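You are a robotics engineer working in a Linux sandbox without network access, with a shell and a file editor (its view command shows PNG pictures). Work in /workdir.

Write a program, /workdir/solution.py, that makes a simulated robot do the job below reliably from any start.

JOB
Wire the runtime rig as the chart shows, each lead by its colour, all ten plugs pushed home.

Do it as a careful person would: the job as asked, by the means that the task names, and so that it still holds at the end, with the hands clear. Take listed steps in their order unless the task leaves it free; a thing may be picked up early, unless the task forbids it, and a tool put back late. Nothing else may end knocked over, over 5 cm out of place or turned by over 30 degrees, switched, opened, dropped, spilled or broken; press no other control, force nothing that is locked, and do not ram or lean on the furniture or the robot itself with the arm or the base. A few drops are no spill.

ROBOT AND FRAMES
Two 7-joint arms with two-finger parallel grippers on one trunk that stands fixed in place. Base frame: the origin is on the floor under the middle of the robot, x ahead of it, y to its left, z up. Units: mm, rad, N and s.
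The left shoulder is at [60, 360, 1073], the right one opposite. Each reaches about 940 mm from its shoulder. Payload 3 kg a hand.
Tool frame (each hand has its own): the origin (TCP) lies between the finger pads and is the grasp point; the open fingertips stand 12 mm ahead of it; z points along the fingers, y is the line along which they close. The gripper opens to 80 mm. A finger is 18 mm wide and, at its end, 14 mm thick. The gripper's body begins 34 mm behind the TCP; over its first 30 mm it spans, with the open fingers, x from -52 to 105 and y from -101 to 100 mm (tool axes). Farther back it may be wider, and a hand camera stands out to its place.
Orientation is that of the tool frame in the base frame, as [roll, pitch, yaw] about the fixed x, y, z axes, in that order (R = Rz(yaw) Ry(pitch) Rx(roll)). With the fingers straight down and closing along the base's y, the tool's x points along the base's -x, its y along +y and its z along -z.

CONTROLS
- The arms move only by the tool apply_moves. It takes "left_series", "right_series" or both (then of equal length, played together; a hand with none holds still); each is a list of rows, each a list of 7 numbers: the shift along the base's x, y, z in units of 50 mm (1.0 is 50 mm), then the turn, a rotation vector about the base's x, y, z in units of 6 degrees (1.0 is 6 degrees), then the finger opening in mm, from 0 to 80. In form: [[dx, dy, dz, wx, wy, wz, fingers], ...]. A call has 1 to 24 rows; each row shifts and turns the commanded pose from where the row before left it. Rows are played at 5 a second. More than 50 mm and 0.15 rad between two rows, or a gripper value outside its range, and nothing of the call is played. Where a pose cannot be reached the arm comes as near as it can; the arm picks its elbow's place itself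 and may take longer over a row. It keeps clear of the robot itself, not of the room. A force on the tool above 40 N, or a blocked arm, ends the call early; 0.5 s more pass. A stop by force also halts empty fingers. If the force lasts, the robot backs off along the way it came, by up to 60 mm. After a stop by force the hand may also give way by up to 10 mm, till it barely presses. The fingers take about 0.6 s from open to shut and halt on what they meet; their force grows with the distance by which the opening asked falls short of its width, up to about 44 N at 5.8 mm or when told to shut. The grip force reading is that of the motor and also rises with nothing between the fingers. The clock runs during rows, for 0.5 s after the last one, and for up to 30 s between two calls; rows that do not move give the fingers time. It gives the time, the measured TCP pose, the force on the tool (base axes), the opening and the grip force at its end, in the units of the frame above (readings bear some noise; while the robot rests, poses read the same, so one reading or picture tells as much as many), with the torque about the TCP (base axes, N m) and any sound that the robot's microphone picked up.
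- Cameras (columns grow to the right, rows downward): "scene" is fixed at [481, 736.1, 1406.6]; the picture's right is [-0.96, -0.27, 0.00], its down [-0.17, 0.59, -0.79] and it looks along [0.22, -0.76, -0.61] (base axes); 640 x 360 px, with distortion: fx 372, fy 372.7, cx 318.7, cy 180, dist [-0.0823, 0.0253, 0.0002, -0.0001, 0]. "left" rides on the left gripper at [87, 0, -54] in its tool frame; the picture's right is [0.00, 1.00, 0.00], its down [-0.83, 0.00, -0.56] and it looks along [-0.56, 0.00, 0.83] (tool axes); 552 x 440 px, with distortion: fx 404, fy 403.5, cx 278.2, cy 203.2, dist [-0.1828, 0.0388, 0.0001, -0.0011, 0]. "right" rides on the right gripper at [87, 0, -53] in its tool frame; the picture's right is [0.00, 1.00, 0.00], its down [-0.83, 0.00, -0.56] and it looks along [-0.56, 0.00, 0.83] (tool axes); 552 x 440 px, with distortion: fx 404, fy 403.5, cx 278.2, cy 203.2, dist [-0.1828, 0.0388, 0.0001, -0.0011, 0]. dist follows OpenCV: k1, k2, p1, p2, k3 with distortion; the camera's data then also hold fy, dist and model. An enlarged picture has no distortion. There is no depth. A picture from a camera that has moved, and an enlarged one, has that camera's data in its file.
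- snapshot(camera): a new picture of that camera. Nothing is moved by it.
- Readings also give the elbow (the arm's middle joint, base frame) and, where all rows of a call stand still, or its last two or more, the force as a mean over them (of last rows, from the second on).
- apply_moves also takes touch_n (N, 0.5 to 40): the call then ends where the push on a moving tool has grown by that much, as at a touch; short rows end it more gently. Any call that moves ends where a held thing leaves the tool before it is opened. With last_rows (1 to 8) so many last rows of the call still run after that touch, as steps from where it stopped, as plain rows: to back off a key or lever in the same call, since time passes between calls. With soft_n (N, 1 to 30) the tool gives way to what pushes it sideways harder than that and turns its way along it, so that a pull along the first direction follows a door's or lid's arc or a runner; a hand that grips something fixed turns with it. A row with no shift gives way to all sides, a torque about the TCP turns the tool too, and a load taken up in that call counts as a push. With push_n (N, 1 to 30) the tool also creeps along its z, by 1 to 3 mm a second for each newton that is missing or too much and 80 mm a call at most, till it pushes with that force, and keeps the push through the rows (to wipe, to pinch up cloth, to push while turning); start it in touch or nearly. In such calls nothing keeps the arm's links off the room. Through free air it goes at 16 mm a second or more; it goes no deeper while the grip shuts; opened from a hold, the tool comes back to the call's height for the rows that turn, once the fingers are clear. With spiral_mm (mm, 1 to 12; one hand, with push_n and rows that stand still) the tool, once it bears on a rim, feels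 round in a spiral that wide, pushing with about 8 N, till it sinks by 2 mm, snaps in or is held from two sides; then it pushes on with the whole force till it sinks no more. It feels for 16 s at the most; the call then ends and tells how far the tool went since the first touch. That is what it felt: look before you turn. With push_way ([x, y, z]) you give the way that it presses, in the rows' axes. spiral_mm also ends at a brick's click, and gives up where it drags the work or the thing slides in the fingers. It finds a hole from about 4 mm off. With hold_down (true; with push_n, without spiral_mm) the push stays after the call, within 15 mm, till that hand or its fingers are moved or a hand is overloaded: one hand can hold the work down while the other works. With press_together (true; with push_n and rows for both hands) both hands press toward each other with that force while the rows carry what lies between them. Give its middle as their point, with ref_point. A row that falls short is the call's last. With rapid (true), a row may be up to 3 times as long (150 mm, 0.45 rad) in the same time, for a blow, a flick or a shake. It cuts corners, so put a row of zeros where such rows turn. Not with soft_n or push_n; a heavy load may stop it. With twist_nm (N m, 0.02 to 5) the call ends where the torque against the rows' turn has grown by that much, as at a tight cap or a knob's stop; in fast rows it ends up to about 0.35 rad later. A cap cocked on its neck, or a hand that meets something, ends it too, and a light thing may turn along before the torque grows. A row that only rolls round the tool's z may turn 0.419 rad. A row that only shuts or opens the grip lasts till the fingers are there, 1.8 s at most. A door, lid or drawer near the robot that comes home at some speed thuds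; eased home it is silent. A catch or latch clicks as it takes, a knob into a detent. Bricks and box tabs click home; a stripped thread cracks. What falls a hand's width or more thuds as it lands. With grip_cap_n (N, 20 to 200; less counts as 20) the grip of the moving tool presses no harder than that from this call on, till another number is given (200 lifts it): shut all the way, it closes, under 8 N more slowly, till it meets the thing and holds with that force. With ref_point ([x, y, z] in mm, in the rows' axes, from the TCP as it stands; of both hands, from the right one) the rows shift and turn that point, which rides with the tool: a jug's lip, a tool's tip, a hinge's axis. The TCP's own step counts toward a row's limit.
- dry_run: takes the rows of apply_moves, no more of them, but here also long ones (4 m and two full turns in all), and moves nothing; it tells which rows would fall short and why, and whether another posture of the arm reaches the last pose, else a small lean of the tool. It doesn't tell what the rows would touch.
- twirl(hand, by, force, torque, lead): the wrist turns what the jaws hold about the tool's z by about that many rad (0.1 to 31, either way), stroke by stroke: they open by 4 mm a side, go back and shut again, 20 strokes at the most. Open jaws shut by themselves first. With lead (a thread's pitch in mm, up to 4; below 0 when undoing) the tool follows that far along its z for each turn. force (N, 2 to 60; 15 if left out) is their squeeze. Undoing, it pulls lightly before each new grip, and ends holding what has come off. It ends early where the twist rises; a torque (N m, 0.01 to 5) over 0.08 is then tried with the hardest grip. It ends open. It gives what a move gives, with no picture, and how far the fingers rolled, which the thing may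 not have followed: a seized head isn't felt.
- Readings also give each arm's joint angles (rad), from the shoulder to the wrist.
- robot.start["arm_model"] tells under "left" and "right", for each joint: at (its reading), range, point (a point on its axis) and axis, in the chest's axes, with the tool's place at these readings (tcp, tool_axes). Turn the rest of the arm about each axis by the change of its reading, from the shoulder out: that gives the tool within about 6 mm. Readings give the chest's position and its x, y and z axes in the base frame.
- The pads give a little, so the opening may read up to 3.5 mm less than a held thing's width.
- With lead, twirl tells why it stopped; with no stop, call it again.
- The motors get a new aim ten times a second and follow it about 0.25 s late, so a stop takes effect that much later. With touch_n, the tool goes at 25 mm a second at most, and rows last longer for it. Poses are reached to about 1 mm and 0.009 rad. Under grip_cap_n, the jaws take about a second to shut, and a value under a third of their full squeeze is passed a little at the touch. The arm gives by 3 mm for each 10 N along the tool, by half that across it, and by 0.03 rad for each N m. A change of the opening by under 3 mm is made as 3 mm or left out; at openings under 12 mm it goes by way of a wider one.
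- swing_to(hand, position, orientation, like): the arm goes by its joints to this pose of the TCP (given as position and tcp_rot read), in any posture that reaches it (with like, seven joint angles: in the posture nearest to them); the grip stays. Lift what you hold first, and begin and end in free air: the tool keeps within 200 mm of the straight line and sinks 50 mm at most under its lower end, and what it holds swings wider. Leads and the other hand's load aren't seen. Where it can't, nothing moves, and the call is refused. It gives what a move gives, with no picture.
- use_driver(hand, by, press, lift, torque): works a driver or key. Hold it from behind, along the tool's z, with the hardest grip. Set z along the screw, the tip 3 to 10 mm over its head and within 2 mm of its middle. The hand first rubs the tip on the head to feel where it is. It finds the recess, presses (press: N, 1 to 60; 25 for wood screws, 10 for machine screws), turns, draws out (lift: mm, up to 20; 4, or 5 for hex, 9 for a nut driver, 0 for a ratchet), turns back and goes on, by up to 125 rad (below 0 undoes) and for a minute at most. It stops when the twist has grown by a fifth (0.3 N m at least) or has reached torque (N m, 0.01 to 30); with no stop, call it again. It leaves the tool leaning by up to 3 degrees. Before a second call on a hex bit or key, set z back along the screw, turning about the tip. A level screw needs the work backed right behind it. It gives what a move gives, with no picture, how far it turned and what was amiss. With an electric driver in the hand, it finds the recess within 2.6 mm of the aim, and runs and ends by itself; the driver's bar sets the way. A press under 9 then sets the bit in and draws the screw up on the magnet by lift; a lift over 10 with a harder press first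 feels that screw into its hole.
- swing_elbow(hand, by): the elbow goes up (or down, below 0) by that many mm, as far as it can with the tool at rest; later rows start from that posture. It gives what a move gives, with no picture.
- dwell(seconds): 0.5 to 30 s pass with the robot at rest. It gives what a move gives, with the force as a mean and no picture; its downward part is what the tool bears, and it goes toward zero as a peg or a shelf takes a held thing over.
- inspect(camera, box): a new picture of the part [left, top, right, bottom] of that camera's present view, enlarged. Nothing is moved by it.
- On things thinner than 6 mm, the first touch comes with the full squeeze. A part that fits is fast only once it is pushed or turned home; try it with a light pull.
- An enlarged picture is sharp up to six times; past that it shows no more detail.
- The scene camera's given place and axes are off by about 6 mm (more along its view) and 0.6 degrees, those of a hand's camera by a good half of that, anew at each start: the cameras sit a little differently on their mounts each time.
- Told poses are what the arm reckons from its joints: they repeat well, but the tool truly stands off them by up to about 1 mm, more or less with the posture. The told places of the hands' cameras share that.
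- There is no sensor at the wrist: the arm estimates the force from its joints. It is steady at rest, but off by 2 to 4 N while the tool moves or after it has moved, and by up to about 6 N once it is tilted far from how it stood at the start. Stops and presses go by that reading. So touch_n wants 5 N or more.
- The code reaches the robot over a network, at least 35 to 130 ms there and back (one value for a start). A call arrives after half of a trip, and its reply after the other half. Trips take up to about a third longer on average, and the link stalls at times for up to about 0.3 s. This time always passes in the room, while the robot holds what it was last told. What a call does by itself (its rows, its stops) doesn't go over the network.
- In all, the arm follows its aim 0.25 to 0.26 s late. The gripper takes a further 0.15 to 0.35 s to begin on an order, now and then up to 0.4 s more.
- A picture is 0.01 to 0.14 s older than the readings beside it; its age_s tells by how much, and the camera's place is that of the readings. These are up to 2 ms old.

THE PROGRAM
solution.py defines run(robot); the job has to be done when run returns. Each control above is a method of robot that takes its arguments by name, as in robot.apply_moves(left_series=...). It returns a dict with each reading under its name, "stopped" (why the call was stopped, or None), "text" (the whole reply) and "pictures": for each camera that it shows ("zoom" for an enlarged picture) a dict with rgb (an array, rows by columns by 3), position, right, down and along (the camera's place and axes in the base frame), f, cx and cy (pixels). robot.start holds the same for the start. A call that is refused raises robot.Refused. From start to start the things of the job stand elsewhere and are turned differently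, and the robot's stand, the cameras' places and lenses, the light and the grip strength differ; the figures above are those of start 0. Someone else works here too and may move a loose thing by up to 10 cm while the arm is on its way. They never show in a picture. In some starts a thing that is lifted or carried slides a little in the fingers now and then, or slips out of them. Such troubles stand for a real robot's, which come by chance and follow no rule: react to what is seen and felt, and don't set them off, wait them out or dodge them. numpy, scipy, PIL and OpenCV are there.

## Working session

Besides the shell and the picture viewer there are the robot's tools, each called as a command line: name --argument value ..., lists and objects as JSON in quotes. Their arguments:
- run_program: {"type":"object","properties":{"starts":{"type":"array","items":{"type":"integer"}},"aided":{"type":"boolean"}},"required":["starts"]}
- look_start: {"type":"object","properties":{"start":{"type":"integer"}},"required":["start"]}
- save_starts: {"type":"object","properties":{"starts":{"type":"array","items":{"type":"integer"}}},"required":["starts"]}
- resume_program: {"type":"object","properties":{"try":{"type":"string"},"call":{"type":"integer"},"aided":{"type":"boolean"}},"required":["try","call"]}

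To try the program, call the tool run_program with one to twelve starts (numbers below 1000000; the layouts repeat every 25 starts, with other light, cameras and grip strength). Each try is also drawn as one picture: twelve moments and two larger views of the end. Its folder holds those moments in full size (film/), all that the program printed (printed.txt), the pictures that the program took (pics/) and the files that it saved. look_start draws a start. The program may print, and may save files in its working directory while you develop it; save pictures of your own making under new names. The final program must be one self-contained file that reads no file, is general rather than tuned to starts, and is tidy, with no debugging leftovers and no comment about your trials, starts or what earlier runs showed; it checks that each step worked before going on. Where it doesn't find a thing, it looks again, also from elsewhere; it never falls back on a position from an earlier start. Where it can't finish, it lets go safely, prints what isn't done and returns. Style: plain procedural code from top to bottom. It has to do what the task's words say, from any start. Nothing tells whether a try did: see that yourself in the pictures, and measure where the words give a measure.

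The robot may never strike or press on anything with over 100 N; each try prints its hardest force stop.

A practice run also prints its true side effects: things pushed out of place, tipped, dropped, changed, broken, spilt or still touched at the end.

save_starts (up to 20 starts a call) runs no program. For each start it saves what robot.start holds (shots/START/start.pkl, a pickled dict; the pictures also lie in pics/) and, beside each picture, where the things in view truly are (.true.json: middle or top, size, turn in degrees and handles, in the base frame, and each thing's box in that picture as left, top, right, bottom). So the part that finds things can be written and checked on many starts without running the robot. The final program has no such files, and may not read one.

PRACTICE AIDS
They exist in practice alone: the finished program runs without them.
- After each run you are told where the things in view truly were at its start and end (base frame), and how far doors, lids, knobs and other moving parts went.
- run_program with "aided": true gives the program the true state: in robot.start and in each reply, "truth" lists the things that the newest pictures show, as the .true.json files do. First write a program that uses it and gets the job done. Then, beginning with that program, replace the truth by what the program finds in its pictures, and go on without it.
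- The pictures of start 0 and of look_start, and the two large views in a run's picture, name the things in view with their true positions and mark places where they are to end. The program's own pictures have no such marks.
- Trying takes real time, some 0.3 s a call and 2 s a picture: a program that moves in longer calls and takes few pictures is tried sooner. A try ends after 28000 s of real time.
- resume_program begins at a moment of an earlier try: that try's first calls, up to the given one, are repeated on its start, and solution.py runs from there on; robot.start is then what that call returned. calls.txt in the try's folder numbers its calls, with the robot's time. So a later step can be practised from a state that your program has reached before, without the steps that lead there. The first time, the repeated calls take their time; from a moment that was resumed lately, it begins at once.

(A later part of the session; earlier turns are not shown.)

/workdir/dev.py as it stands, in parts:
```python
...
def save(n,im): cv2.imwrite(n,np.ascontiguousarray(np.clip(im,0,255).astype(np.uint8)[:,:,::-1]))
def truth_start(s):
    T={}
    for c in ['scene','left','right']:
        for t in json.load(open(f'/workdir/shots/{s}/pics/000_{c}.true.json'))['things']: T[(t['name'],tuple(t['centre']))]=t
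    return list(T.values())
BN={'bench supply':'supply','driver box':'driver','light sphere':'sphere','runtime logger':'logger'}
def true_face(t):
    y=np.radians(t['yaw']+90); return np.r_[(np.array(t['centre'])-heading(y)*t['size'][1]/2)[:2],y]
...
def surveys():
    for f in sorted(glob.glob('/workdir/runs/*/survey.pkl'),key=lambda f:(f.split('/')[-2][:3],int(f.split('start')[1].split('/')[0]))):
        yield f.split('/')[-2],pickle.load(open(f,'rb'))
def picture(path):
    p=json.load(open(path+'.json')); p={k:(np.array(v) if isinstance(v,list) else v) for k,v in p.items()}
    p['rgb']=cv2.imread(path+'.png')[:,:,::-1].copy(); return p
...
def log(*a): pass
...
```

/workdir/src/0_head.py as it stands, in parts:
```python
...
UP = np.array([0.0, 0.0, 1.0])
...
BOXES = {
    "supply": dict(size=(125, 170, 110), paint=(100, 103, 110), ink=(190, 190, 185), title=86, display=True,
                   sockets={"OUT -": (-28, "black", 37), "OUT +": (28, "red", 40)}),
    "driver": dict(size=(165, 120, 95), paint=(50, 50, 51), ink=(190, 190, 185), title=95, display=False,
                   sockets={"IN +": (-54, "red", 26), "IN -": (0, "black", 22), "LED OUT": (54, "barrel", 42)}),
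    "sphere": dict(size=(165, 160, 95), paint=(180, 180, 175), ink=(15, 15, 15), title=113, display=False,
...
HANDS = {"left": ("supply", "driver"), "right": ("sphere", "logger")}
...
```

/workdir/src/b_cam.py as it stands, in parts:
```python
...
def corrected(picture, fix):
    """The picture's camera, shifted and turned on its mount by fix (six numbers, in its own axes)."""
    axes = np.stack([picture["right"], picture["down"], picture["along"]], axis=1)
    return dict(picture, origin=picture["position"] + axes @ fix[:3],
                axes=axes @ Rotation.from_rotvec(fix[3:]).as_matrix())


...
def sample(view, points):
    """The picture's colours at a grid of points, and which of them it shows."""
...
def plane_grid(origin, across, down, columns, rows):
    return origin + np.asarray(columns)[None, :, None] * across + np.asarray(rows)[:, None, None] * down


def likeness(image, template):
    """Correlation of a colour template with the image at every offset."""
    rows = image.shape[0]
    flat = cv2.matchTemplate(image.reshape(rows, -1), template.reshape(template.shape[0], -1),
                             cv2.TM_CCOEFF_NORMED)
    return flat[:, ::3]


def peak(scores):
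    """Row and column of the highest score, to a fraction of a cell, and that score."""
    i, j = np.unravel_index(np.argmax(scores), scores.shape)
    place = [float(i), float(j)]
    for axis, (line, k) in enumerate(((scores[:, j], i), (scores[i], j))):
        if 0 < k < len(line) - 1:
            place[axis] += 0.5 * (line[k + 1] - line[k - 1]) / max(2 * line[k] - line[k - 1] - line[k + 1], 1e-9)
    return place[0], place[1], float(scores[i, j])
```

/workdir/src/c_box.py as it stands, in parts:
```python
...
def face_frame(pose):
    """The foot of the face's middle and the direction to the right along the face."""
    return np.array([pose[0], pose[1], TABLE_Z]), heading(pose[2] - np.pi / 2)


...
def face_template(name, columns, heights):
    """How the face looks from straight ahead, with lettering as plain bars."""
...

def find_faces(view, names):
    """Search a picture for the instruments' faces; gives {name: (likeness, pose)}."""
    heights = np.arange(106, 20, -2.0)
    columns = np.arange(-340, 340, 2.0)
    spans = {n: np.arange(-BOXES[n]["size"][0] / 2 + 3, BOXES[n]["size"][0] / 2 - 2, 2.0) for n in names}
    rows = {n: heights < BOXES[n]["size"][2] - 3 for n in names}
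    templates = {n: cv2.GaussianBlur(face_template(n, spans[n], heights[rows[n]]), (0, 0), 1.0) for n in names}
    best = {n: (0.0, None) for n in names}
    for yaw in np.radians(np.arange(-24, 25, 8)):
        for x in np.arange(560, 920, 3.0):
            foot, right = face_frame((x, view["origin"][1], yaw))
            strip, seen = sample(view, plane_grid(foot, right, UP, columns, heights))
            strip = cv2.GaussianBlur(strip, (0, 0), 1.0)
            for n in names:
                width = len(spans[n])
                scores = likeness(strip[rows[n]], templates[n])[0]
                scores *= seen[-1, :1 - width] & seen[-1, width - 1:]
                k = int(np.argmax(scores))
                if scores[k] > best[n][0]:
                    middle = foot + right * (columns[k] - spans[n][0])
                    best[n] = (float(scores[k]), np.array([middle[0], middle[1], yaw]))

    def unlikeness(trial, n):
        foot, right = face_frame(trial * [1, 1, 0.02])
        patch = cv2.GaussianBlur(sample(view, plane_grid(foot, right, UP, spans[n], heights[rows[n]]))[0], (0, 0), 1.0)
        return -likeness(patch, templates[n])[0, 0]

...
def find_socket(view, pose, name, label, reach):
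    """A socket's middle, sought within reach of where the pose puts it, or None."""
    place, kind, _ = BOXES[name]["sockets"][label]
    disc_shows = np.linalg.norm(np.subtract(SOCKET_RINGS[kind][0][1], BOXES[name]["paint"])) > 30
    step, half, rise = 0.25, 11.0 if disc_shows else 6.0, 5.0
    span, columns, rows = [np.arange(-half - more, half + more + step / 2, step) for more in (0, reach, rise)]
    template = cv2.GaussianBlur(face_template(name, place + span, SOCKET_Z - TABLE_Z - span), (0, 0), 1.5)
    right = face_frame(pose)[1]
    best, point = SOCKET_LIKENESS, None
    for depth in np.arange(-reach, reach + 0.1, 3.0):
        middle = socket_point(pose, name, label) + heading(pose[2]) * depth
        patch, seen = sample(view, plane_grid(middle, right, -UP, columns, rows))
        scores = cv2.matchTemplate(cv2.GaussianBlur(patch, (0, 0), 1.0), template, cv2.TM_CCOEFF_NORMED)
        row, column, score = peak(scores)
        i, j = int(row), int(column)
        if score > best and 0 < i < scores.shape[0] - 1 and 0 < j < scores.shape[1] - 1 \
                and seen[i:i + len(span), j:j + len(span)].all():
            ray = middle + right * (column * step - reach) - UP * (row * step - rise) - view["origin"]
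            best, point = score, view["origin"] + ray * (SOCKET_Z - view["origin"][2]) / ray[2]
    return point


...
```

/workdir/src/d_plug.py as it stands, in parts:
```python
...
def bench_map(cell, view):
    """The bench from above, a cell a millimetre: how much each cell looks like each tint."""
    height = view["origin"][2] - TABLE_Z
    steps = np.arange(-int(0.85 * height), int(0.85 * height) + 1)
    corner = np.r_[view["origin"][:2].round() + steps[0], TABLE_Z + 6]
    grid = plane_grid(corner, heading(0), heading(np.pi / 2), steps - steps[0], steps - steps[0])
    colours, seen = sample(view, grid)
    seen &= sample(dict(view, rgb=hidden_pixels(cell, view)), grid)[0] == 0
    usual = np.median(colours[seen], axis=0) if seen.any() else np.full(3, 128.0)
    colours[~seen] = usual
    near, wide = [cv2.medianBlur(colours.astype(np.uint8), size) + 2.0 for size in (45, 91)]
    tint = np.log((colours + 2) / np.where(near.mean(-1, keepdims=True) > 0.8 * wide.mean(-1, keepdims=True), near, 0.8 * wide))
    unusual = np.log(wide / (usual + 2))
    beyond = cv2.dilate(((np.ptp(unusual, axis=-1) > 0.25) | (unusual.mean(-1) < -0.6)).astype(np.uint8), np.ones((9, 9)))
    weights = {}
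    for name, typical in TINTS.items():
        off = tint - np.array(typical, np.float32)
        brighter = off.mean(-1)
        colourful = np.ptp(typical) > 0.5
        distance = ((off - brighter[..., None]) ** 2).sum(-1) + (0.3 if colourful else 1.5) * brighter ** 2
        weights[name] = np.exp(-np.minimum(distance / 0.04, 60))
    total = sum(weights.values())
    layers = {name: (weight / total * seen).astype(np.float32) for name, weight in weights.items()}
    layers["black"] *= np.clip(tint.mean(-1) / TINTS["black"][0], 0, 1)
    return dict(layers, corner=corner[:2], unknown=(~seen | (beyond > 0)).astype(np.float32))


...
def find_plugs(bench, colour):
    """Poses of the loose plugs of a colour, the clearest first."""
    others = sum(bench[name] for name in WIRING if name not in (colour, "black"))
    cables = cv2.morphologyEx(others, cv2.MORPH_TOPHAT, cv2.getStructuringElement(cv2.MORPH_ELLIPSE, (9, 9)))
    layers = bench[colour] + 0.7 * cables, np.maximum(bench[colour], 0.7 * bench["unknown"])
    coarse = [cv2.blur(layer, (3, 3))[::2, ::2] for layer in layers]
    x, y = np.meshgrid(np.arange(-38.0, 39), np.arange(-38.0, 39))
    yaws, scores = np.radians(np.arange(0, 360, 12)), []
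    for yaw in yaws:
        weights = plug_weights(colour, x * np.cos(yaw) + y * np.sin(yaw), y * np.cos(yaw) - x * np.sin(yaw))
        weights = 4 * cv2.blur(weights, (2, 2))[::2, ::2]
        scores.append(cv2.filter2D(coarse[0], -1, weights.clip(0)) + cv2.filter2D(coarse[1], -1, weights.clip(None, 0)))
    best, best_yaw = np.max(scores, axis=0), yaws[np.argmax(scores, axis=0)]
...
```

```bash
cd /workdir && awk -F'[][]' '($2>=253 && $2<=268) || ($2>=326 && $2<=345)' runs/013_start0/log.txt | grep -E "push|PLUG" | cut -c1-80; python3 - <<'EOF'
import re,glob
for f in sorted(glob.glob('/workdir/runs/013*/log.txt')):
    out=[];F=[];sp=0
    for l in open(f):
        m=re.search(r'push (\S+) F (\S+)',l)
        if m: F.append((float(m[1]),float(m[2])))
        sp+='spiral' in l
        m=re.search(r"PLUGGED (\w+) \('(\w+)|NO SNAP",l)
        if m: out.append(f"{m[1] or 'X'}/{(m[2] or '')[:3]} d{F[-1][0]:.0f} F{max(x[1] for x in F):.0f}{'s'*sp}"); F=[];sp=0
    print(f[14:27],'; '.join(out))
EOF
cat > t3.py <<'EOF'
from dev import *
for s in range(25):
    T={BN[t['name']]:true_face(t) for t in truth_start(s) if t['name'] in BN}
    print(s,' '.join(f"{n[:3]} {p[0]:.0f},{p[1]:.0f},{np.degrees(p[2]):.0f}" for n,p in sorted(T.items(),key=lambda a:-a[1][1])),end=' | ')
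EOF
python3 t3.py
```

```text
[253]   push 9.3 F 8.9 [-8.9 0.5 0.3] [-2.7 0.1 0.4] False False
[254]   push 10.8 F 10.0 [-10.1 -0.1  2. ] [-1.2 0.  0.2] False False
[255]   push 12.6 F 11.7 [-11.8 -0.5  2.4] [ 0.5 -1.4 0.5] False False
[256]   push 12.6 F 17.2 [-17.4 -1.  2.8] [ 0.5 -1.4 0.5] False False
[257]   push 12.7 F 22.6 [-23.1 -2.8  4.4] [ 0.6 -1.4 0.5] False False
[258]   push 16.8 F 19.2 [-19.7 -3.8  4.9] [ 4.4 -3.7 0.3] False False
[259]   push 17.1 F 21.8 [-22.3 -3.2  1.8] [ 4.7 -3.8 0.3] False False
[260]   push 20.0 F 21.6 [-22.4 -5.9  2.6] [ 7.4 -6.2 0.2] False False
[261]   push 20.0 F 24.7 [-25.5 -5.9  3.2] [ 7.4 -6.2 0.2] False False
[262]   push 22.9 F 23.7 [-24.5 -6.1  2.5] [10.1 -7.6 0. ] False False
[263]   push 23.6 F 28.1 [-28.9 -5.7  3.8] [10.8 -8.  0. ] False False
[264]   push 24.9 F 28.5 [-29.2 -4.7  3.4] [12.1 -7.9 -0.1] False False
[265]   push 27.8 F 28.2 [-28.8 -4.1  2.9] [15. -8.2 -0.4] False False
[266]   push 28.7 F 29.7 [-30.3 -3.7  3. ] [15.9 -8.1 -0.6] False False
[267]   push 29.1 F 35.1 [-35.7 -3.1  3.1] [16.3 -8.2 -0.6] False False
[268]   push 29.2 F 38.9 [-39.5 -3.  3.8] [16.4 -8.2 -0.6] False False
[327]   push -2.0 F 0.0 [0. 0.1 0.3] [-14.  0.2  0.4] False False
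[328]   push 0.3 F 0.8 [-0.8 0.9 0.5] [-11.7 -0.2  0.3] False False
[329]   push 1.2 F 1.9 [-1.9 1.5 -1.4] [-10.8 -0.2  0.2] False False
[330]   push 2.5 F 5.6 [-5.6 1. -1.3] [-9.5 0.  0.3] False False
[331]   push 3.3 F 8.2 [-8.2 -0.4 1.4] [-8.7 -0.2 0. ] False False
[332]   push 5.9 F 6.8 [-6.8 0.1 0.1] [-6.1 -0.1 0.3] False False
[333]   push 7.2 F 8.8 [-8.8 0.3 -0.6] [-4.8 -0.4 0.5] False False
[334]   push 7.9 F 11.8 [-11.8  0.2 -0.1] [-4.1 -0.6 -0.1] False False
[335]   push 8.4 F 15.8 [-15.8 -1.8  0.9] [-3.6 -0.6 -0.1] False False
[336]   push 9.1 F 18.7 [-18.7 -1.4  1.7] [-2.9 -0.5 -0.2] False False
[337]   push 9.9 F 22.4 [-22.4 -2.  2.3] [-2.1 -0.3 -0.8] False False
[338]   push 12.2 F 20.6 [-20.6 -1.  0.3] [ 0.2 -0.6 -0.5] False False
[339]   push 14.2 F 21.8 [-21.8 -1.2  1.6] [ 2.2 -0.5 -0.5] True False
[341] PLUGGED white ('logger', 'CH 2') 472.1
013_start0/lo red/dri d34 F26; black/dri d15 F19; black/sup d14 F14; yellow/dri d8 F14; yellow/sph d9 F16; X/ d32 F15; X/ d29 F39; X/ d14 F29; white/log d14 F22; white/sph d12 F19; green/log d11 F14; green/sph d19 F25
013_start12/l red/dri d13 F13; black/dri d14 F14; black/sup d13 F18; yellow/sph d8 F15; yellow/dri d9 F20s; white/log d11 F8; white/sph d11 F19; green/sph d12 F21; green/log d11 F9
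013_start5/lo red/dri d14 F12; red/sup d14 F22; black/dri d16 F17; X/ d-10 F8s; X/ d-5 F1; X/ d3 F6; X/ d-0 F5; X/ d8 F15; yellow/sph d15 F34s; white/log d12 F12; white/sph d14 F27; green/log d13 F16; green/sph d11 F11
013_start7/lo 
0 sup 767,288,11 | 1 log 714,-387,2 | 2 sup 773,279,8 | 3 sup 690,183,0 | 4 dri 764,20,1 | 5 log 740,-232,0 | 6 log 786,-287,0 | 7  | 8 log 690,-232,0 | 9 sup 778,279,16 | 10 dri 663,117,1 | 11 log 756,-234,1 | 12 log 740,-332,0 | 13 log 740,-282,0 | 14 sup 761,288,3 | 15 log 790,-382,0 | 16 log 768,-230,-5 | 17 sup 727,135,1 | 18  | 19 log 655,-280,-1 | 20 log 740,-332,0 | 21 log 708,-233,0 | 22 log 785,-339,4 | 23 log 763,-234,-6 | 24 log 722,-283,-1 | 
```

```bash
cd /workdir && python3 - <<'EOF'
p='src/d_plug.py'; s=open(p).read()
s=s.replace('''    usual = np.median(colours[seen], axis=0) if seen.any() else np.full(3, 128.0)
''','''    greyish = seen & (colours[..., 0] < 1.4 * colours[..., 2])
    usual = np.median(colours[greyish], axis=0) if greyish.any() else np.full(3, 128.0)
''').replace('unknown=(~seen | (beyond > 0)).astype(np.float32))','doubt=np.where(seen, 0.12 * beyond, 0.7).astype(np.float32))').replace('np.maximum(bench[colour], 0.7 * bench["unknown"])','np.maximum(bench[colour], bench["doubt"])')
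open(p,'w').write(s)
EOF
cat > t4.py <<'EOF'
from dev import *
ims=[]
for f in sorted(glob.glob('/workdir/runs/013_start7/pics/*right.png'))[1:3]:
    v=corrected(picture(f[:-4]),np.zeros(6)); r=find_faces(v,['sphere']); print(r)
    p=r['sphere'][1]; foot,right=face_frame(p)
    ims.append(sample(v,plane_grid(foot,right,UP,np.arange(-100,100,.4),np.arange(110,-5,-.4)))[0])
ims.append(face_template('sphere',np.arange(-100,100,.4),np.arange(110,-5,-.4)))
save('tmp/a.png',np.hstack(ims))
EOF
python3 t4.py
```

```text
{'sphere': (np.float64(0.5760646462440491), array([687.02,  22.27,   0.15]))}
{'sphere': (np.float64(0.5143448710441589), array([ 684.54, -160.33,    0.05]))}
```

```bash
cd /workdir && sed -i "s/p=r\['sphere'\]\[1\];/p=np.array([787,-67,0.]);/; s/; r=find_faces(v,\['sphere'\]); print(r)//" t4.py && python3 t4.py
```

```text
(no output)
```

View /workdir/tmp/a.png

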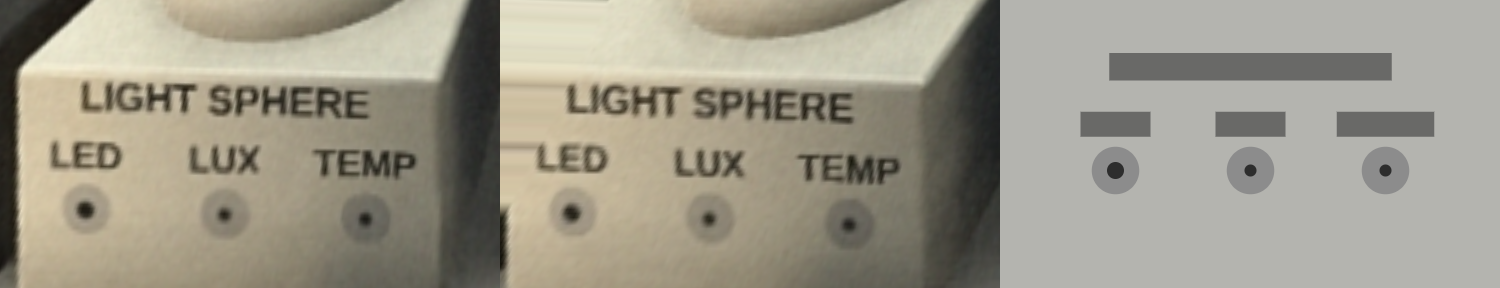

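```bash
cd /workdir && python3 - <<'EOF'
p='src/b_cam.py'; s=open(p).read()
a=s.index('def likeness('); b=s.index('def peak(')
s=s[:a]+'''def likeness(image, template):
    """Correlation of a template with the image at every offset."""
    return cv2.matchTemplate(image, template, cv2.TM_CCOEFF_NORMED)


'''+s[b:]
open(p,'w').write(s)
p='src/c_box.py'; s=open(p).read()
s=s.replace('''def find_faces(''','''def unshaded(image):
    """An image's pattern without its lighting: each column less its mean and its slope."""
    image = np.log(cv2.GaussianBlur(image, (0, 0), 1.0) + 20)
    ramp = np.linspace(-1, 1, len(image), dtype=np.float32)[:, None, None]
    return image - image.mean(axis=0) - ramp * (image * ramp).sum(axis=0) / (ramp ** 2).sum()


def find_faces(''')
s=s.replace('cv2.GaussianBlur(face_template(n, spans[n], heights[rows[n]]), (0, 0), 1.0)','unshaded(face_template(n, spans[n], heights[rows[n]]))')
s=s.replace('''            strip = cv2.GaussianBlur(strip, (0, 0), 1.0)
''','').replace('likeness(strip[rows[n]], templates[n])','likeness(unshaded(strip[rows[n]]), templates[n])')
s=s.replace('''        patch = cv2.GaussianBlur(sample(view, plane_grid(foot, right, UP, spans[n], heights[rows[n]]))[0], (0, 0), 1.0)
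        return -likeness(patch, templates[n])[0, 0]''','''        patch = sample(view, plane_grid(foot, right, UP, spans[n], heights[rows[n]]))[0]
        return -likeness(unshaded(patch), templates[n])[0, 0]''')
s=s.replace('cv2.matchTemplate(cv2.GaussianBlur(patch, (0, 0), 1.0), template, cv2.TM_CCOEFF_NORMED)','likeness(cv2.GaussianBlur(patch, (0, 0), 1.0), template)')
open(p,'w').write(s)
EOF
cat > t4.py <<'EOF'
from dev import *
for f in sorted(glob.glob('/workdir/runs/013_start7/pics/*right.png'))[1:3]:
    v=corrected(picture(f[:-4]),np.zeros(6)); t=time.time(); print(find_faces(v,['sphere','logger']),time.time()-t)
for run,S in surveys():
    T={BN[t['name']]:true_face(t) for s in S for t in s['truth'] if t['name'] in BN}; out=[]
    for s in S[:2]:
        r=find_faces(corrected(s['pic'],np.zeros(6)),list(BOXES))
        for n,(sc,p) in r.items():
            e=np.hypot(*(p-T[n])[:2]) if n in T else -1
            out.append(f"{n[:3]}{'*' if n in HANDS[s['hand']] else ''} {sc:.2f}/{e:.0f}")
    print(run[4:],' '.join(out))
EOF
python3 t4.py
```

```text
Still running in the background as job /tmp/bash_jobs.1000/9c0ff3b2fbb0 (pid 3446).
```

```bash
cd /workdir; J=/tmp/bash_jobs.1000/9c0ff3b2fbb0; cat $J/rc 2>/dev/null; cat $J/stdout | cut -c1-220; cat $J/stderr | tail -5; ps aux | grep t4.py | head -3
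```

```text
agent     3475  0.0  0.0   4320  2676 ?        S    19:56   0:00 grep t4.py
```

```bash
kill -- -$(cat /tmp/bash_jobs.1000/9c0ff3b2fbb0/pid) 2>/dev/null; cat /tmp/bash_jobs.1000/9c0ff3b2fbb0/stdout | tail -20; cd /workdir; ls; wc -l src/*.py foot/*.py; cat build.sh
```

```text
__pycache__
build.sh
cam.py
dev.py
foot
kin.py
km.py
lib0.py
mm.py
mont.py
pics
runs
shots
solution.py
src
st.py
start0
t1.py
t2.py
t3.py
t4.py
t_cal.py
t_cal2.py
t_col.py
t_face.py
t_face2.py
t_kin.py
t_kin2.py
t_kin3.py
t_map.py
t_plug.py
tmp
   68 src/0_head.py
   60 src/a_kin.py
  143 src/b_arm.py
   57 src/b_cam.py
  155 src/c_box.py
  118 src/d_plug.py
  103 src/e_survey.py
  227 src/f_grip.py
   92 src/g_insert.py
   98 src/h_main.py
   49 foot/dev.py
   22 foot/survey.py
 1192 total
#!/bin/bash
# build.sh [footer]: concatenate src/*.py (+ a development footer) into solution.py
cd /workdir; cat src/*.py > solution.py; if [ -n "$1" ]; then cat "$@" >> solution.py; fi; python3 -m py_compile solution.py; wc -l solution.py
```

```bash
cd /workdir; cat src/0_head.py src/a_kin.py src/b_arm.py
```

```text
"""Wire the runtime rig as its chart shows: five leads, ten plugs, each pushed home."""
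import cv2
import numpy as np
from scipy.optimize import least_squares, minimize
from scipy.spatial.transform import Rotation

# Lengths are in mm, angles in rad, forces in N.
UP = np.array([0.0, 0.0, 1.0])
TABLE_Z = 740.0
SOCKET_Z = TABLE_Z + 42.0

# The chart: each lead's two sockets, the left one first.
WIRING = {
    "red": (("supply", "OUT +"), ("driver", "IN +")),
    "black": (("supply", "OUT -"), ("driver", "IN -")),
    "yellow": (("driver", "LED OUT"), ("sphere", "LED")),
    "green": (("sphere", "LUX"), ("logger", "CH 1")),
    "white": (("sphere", "TEMP"), ("logger", "CH 2")),
}

# Instruments: size (width, depth, height), colours, the title's width, and for each socket
# its place to the right of the face's middle, its kind and its label's width.
BOXES = {
    "supply": dict(size=(125, 170, 110), paint=(100, 103, 110), ink=(190, 190, 185), title=86, display=True,
                   sockets={"OUT -": (-28, "black", 37), "OUT +": (28, "red", 40)}),
    "driver": dict(size=(165, 120, 95), paint=(50, 50, 51), ink=(190, 190, 185), title=95, display=False,
                   sockets={"IN +": (-54, "red", 26), "IN -": (0, "black", 22), "LED OUT": (54, "barrel", 42)}),
    "sphere": dict(size=(165, 160, 95), paint=(180, 180, 175), ink=(15, 15, 15), title=113, display=False,
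                   sockets={"LED": (-54, "barrel", 28), "LUX": (0, "jack", 28), "TEMP": (54, "jack", 39)}),
    "logger": dict(size=(125, 120, 110), paint=(30, 62, 125), ink=(190, 190, 185), title=66, display=True,
                   sockets={"CH 1": (-28, "jack", 31), "CH 2": (28, "jack", 31)}),
}
# Sockets as rings from the outside in: (radius, colour).
SOCKET_RINGS = {
    "red": ((9.5, (150, 50, 45)), (3.15, (130, 130, 130)), (2.55, (45, 45, 45))),
    "black": ((9.5, (45, 45, 45)), (3.15, (130, 130, 130)), (2.55, (45, 45, 45))),
    "barrel": ((9.5, (140, 140, 140)), (3.4, (45, 45, 45))),
    "jack": ((9.5, (140, 140, 140)), (2.4, (45, 45, 45))),
}

# Plugs: a round body with a tapered boot behind it; (body radius, pin radius, pin length).
BODY = 30.0
BOOT = 12.0
PLUGS = {"red": (6.0, 2.0, 14.0), "black": (6.0, 2.0, 14.0), "yellow": (6.0, 2.75, 8.0),
         "green": (5.5, 1.75, 12.0), "white": (5.5, 1.75, 12.0)}
# Colours as the logarithm of their ratio to the bench top's colour.
TINTS = {"red": (0.15, -0.8, -0.9), "black": (-0.92, -0.92, -0.92), "yellow": (0.32, 0.13, -0.98),
         "green": (-0.85, -0.1, -0.6), "white": (0.28, 0.28, 0.27),
         "bench": (0.0, 0.0, 0.0), "shadow": (-0.35, -0.35, -0.35)}

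HANDS = {"left": ("supply", "driver"), "right": ("sphere", "logger")}
PLUG_LIKENESS = 0.52
CLEAR_LIKENESS = 0.63
FACE_LIKENESS = 0.7
SOCKET_LIKENESS = 0.65
OPENING = 26.0
HOVER = 55.0
CARRY_Z = 815.0
STAND_OFF = 40.0
CABLE_REACH = 215.0
AWKWARD = 14.0
TILT = np.radians(44)
EASY_POSTURE = np.array([-0.4, 0.9, 0.8, 2.05, -1.9, 0.65, -1.35])
DOME_RADIUS = 60.0
ARM_RADIUS = 85.0
WALL_BEYOND_LOGGER = 285.0


# ---------------------------------------------------------------- geometry and arm postures

def turn(axis, angle):
    x, y, z = axis
    k = np.array([[0, -z, y], [z, 0, -x], [-y, x, 0]])
    return np.eye(3) + np.sin(angle) * k + (1 - np.cos(angle)) * k @ k


def heading(yaw):
    return np.array([np.cos(yaw), np.sin(yaw), 0.0])


def wrap(angle):
    return (angle + np.pi) % (2 * np.pi) - np.pi


def grip_axes(yaw, tilt=TILT, roll=0.0):
    """Tool axes with the fingers leaning forward by tilt and the camera on the far side."""
    return turn(UP, yaw) @ turn([1, 0, 0], roll) @ turn([0, 1, 0], -tilt) @ np.diag([1.0, -1.0, -1.0])


def arm_chain(cell, hand, q):
    """Tool position and axes, and the joints' points and axes, at the joint angles q."""
    model = cell["arms"][hand]
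    rot, shift = np.eye(3), cell["chest"].copy()
    points, axes = np.zeros((7, 3)), np.zeros((7, 3))
    for i in range(7):
        points[i] = rot @ model["point"][i] + shift
        axes[i] = rot @ model["axis"][i]
        rot = rot @ turn(model["axis"][i], q[i] - model["at"][i])
        shift = points[i] - rot @ model["point"][i]
    return rot @ model["tcp"] + shift, rot @ model["tool_axes"].T, points, axes


def posture(cell, hand, pos, rot):
    """Joint angles for a tool pose that keep off the joint limits and the wall, or None."""
    low, high = cell["arms"][hand]["range"].T
    q = EASY_POSTURE.copy()
    for _ in range(60):
        at, axes_now, points, axes = arm_chain(cell, hand, q)
        miss = np.r_[(pos - at) / 300, Rotation.from_matrix(rot @ axes_now.T).as_rotvec()]
        jacobian = np.vstack([np.cross(axes, at - points).T / 300, axes.T])
        under, over = np.exp(np.minimum((low - q) / 0.15, 1)), np.exp(np.minimum((q - high) / 0.15, 1))
        slope = 0.02 * (q - EASY_POSTURE) + 2 * (over - under)
        curve = np.diag(0.05 + 2 * (under + over) / 0.15)
        gaps = points[:, 1] - cell["wall"] - ARM_RADIUS
        for joint in (3, 5, 6):
            lever = np.zeros(7)
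            lever[:joint] = np.cross(axes[:joint], points[joint] - points[:joint])[:, 1] / 15
            weight = 0.3 * np.exp(min(-gaps[joint] / 15, 1))
            slope -= weight * lever
            curve += weight * np.outer(lever, lever)
        step = np.linalg.solve(curve + 1e4 * jacobian.T @ jacobian, 1e4 * jacobian.T @ miss - slope)
        q += step * min(1.0, 0.25 / max(np.abs(step).max(), 1e-9))
        if np.abs(step).max() < 5e-3:
            break
    fit = np.abs(miss).max() < 0.01 and np.minimum(q - low, high - q).min() > 0.1 and gaps[3:].min() > 0
    return q if fit else None


# ---------------------------------------------------------------- moving and looking

def tool_pose(cell, hand):
    now = cell["now"]
    return np.array(now[hand + "_position"]), Rotation.from_euler("xyz", now[hand + "_tcp_rot"]).as_matrix()


def arrived(cell, hand, pos, rot):
    at, axes = tool_pose(cell, hand)
    return np.linalg.norm(at - pos) < 4 and Rotation.from_matrix(rot @ axes.T).magnitude() < 0.04


def glide(cell, hand, pos, rot, opening, stride=25.0, rest=0, **options):
    """Move the tool along a straight line; tells whether it got there."""
    start, axes = cell["aim"][hand]
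    shift, spin = pos - start, Rotation.from_matrix(rot @ axes.T).as_rotvec()
    count = int(np.clip(np.ceil(max(np.linalg.norm(shift) / stride, np.linalg.norm(spin) / 0.07)), 1, 24 - rest))
    rows = [[*(shift / count / 50), *(np.degrees(spin) / count / 6), opening]] * count
    rows += [[0] * 6 + [opening]] * rest
    cell["now"] = cell["robot"].apply_moves(**{hand + "_series": rows}, **options)
    cell["aim"][hand] = tool_pose(cell, hand) if cell["now"]["stopped"] else (pos, rot)
    return not cell["now"]["stopped"] and arrived(cell, hand, pos, rot)


def corners(origin, axes, xs, ys, zs):
    return origin + np.stack(np.meshgrid(xs, ys, zs), axis=-1).reshape(-1, 3) @ axes.T


def hand_points(opening):
    """Points that fill the fingers, the gripper's body and its camera, in the tool frame."""
    half = opening / 2
    parts = [((-20, 20), (-101, 101), (-60, -34)), ((-30, 30), (-101, 101), (-95, -62)),
             ((-54, -30), (-18, 18), (-84, -47)), ((80, 104), (-14, 14), (-66, -54)), ((90, 113), (-14, 14), (-84, -68)),
             ((-40, 40), (-40, 40), (-200, -200))]
    for side in (-1, 1):
        parts += [((-9, 9), (side * half, side * (half + 14)), (-6, 12)),
                  ((-10, 10), (side * (half + 8), side * (half + 27)), (-34, -20))]
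    return np.vstack([corners(0, np.eye(3), *[np.linspace(a, b, int(abs(b - a) / 13) + 2) for a, b in part])
                      for part in parts])


def solids(cell):
    """The instruments and the plugs in their sockets, as (origin, axes, low corner, high corner)."""
    found = []
    for name, pose in cell["boxes"].items():
        width, depth, height = BOXES[name]["size"]
        found.append((face_frame(pose)[0], turn(UP, pose[2]), (0, -width / 2, 0), (depth, width / 2, height)))
    for name, label in cell["plugged"]:
        pose = cell["boxes"][name]
        found.append((socket_point(pose, name, label), turn(UP, pose[2]), (-BODY - BOOT, -6, -6), (0, 6, 6)))
    return found


def clearance(cell, points):
    """The least distance from these points to an instrument, a plug in its socket or the wall."""
    least = points[:, 1].min() - cell["wall"]
    for origin, axes, low, high in solids(cell):
        local = (points - origin) @ axes
        least = min(least, np.linalg.norm(local - np.clip(local, low, high), axis=1).min())
    if "sphere" in cell["boxes"]:
        pose = cell["boxes"]["sphere"]
        dome = face_frame(pose)[0] + heading(pose[2]) * BOXES["sphere"]["size"][1] / 2 + UP * BOXES["sphere"]["size"][2]
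        least = min(least, np.linalg.norm(points - dome, axis=1).min() - DOME_RADIUS)
    return least


def swing_is_clear(cell, hand, q_from, q_to, shape):
    """Whether the hand keeps off everything while the joints go from one posture to the other."""
    gaps = []
    for share in np.linspace(0, 1, 12):
        pos, rot = arm_chain(cell, hand, q_from + share * (q_to - q_from))[:2]
        points = pos + shape @ rot.T
        gaps.append(min(clearance(cell, points), points[:, 2].min() - TABLE_Z - 6))
    return min(gaps) >= min(12, gaps[0] - 1, gaps[-1] - 1)


def travel(cell, hand, pos, rot, load=()):
    """Swing the arm through free air to a pose, over the top where the straight way is not clear."""
    shape = np.vstack([hand_points(cell["now"][hand + "_gripper_width"]), *load])
    here, axes = tool_pose(cell, hand)
    for height in (0, 830, 860) if len(load) else (0, 830, 860, 900, 980):
        route = [(np.r_[p[:2], height], r) for p, r in ((here, axes), (pos, rot)) if p[2] < height - 5] + [(pos, rot)]
        postures = [np.array(cell["now"][hand + "_joint angles"])] + [posture(cell, hand, *stop) for stop in route]
        if all(q is not None for q in postures) and all(
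                swing_is_clear(cell, hand, a, b, shape) for a, b in zip(postures, postures[1:])):
            break
    else:
        log("travel: no route", hand, pos)  #D
        return False
    for (place, axes), q in zip(route, postures[1:]):
        try:
            cell["now"] = cell["robot"].swing_to(hand=hand, position=list(place), like=list(q),
                                                 orientation=list(Rotation.from_matrix(axes).as_euler("xyz")))
        except cell["robot"].Refused as refusal:
            log("travel refused", hand, place, refusal)  #D
            return False
        cell["aim"][hand] = tool_pose(cell, hand) if cell["now"]["stopped"] else (place, axes)
        if cell["now"]["stopped"] or not arrived(cell, hand, place, axes):
            log("travel failed", hand, place, tool_pose(cell, hand)[0], cell["now"]["stopped"])  #D
            return False
    return True


def set_fingers(cell, hand, opening):
    glide(cell, hand, *cell["aim"][hand], opening, rest=2)
    return cell["now"][hand + "_gripper_width"]


def park(cell, hand):
    side = 1 if hand == "left" else -1
    place = np.array([520, max(400 * side, cell["wall"] + 200), 1010])
    return np.linalg.norm(tool_pose(cell, hand)[0] - place) < 30 or travel(cell, hand, place, grip_axes(0.3 * side, 0.5))


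def make_room(cell, hand):
    """Park the other hand."""
    return park(cell, "right" if hand == "left" else "left")


def look(cell, hand, around=None):
    """A picture from a hand's camera; enlarged to the given points, if any."""
    if around is None:
        picture = cell["robot"].snapshot(camera=hand)["pictures"][hand]
    else:
        pixels = project(around[0], around[1])
        box = np.clip(np.r_[pixels.min(axis=0), pixels.max(axis=0)], 0, np.tile(around[0]["rgb"].shape[1::-1], 2))
        picture = cell["robot"].inspect(camera=hand, box=box.astype(int).tolist())["pictures"]["zoom"]
    return dict(corrected(picture, cell["fix"][hand]), hand=hand, tool=tool_pose(cell, hand),
                opening=cell["now"][hand + "_gripper_width"])


def new_cell(robot):
    """All that the program knows of the robot and the rig."""
    arms = {hand: {key: np.array(value, float) for key, value in robot.start["arm_model"][hand].items()}
            for hand in HANDS}
    for model in arms.values():
        model["axis"] /= np.linalg.norm(model["axis"], axis=1)[:, None]
    cell = dict(robot=robot, now=robot.start, arms=arms, chest=np.array(robot.start["chest position"]),
                wall=-np.inf, boxes={}, plugged={}, last_seen={}, misses=[], fix={hand: np.zeros(6) for hand in HANDS})
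    cell["aim"] = {hand: tool_pose(cell, hand) for hand in HANDS}
    return cell
```

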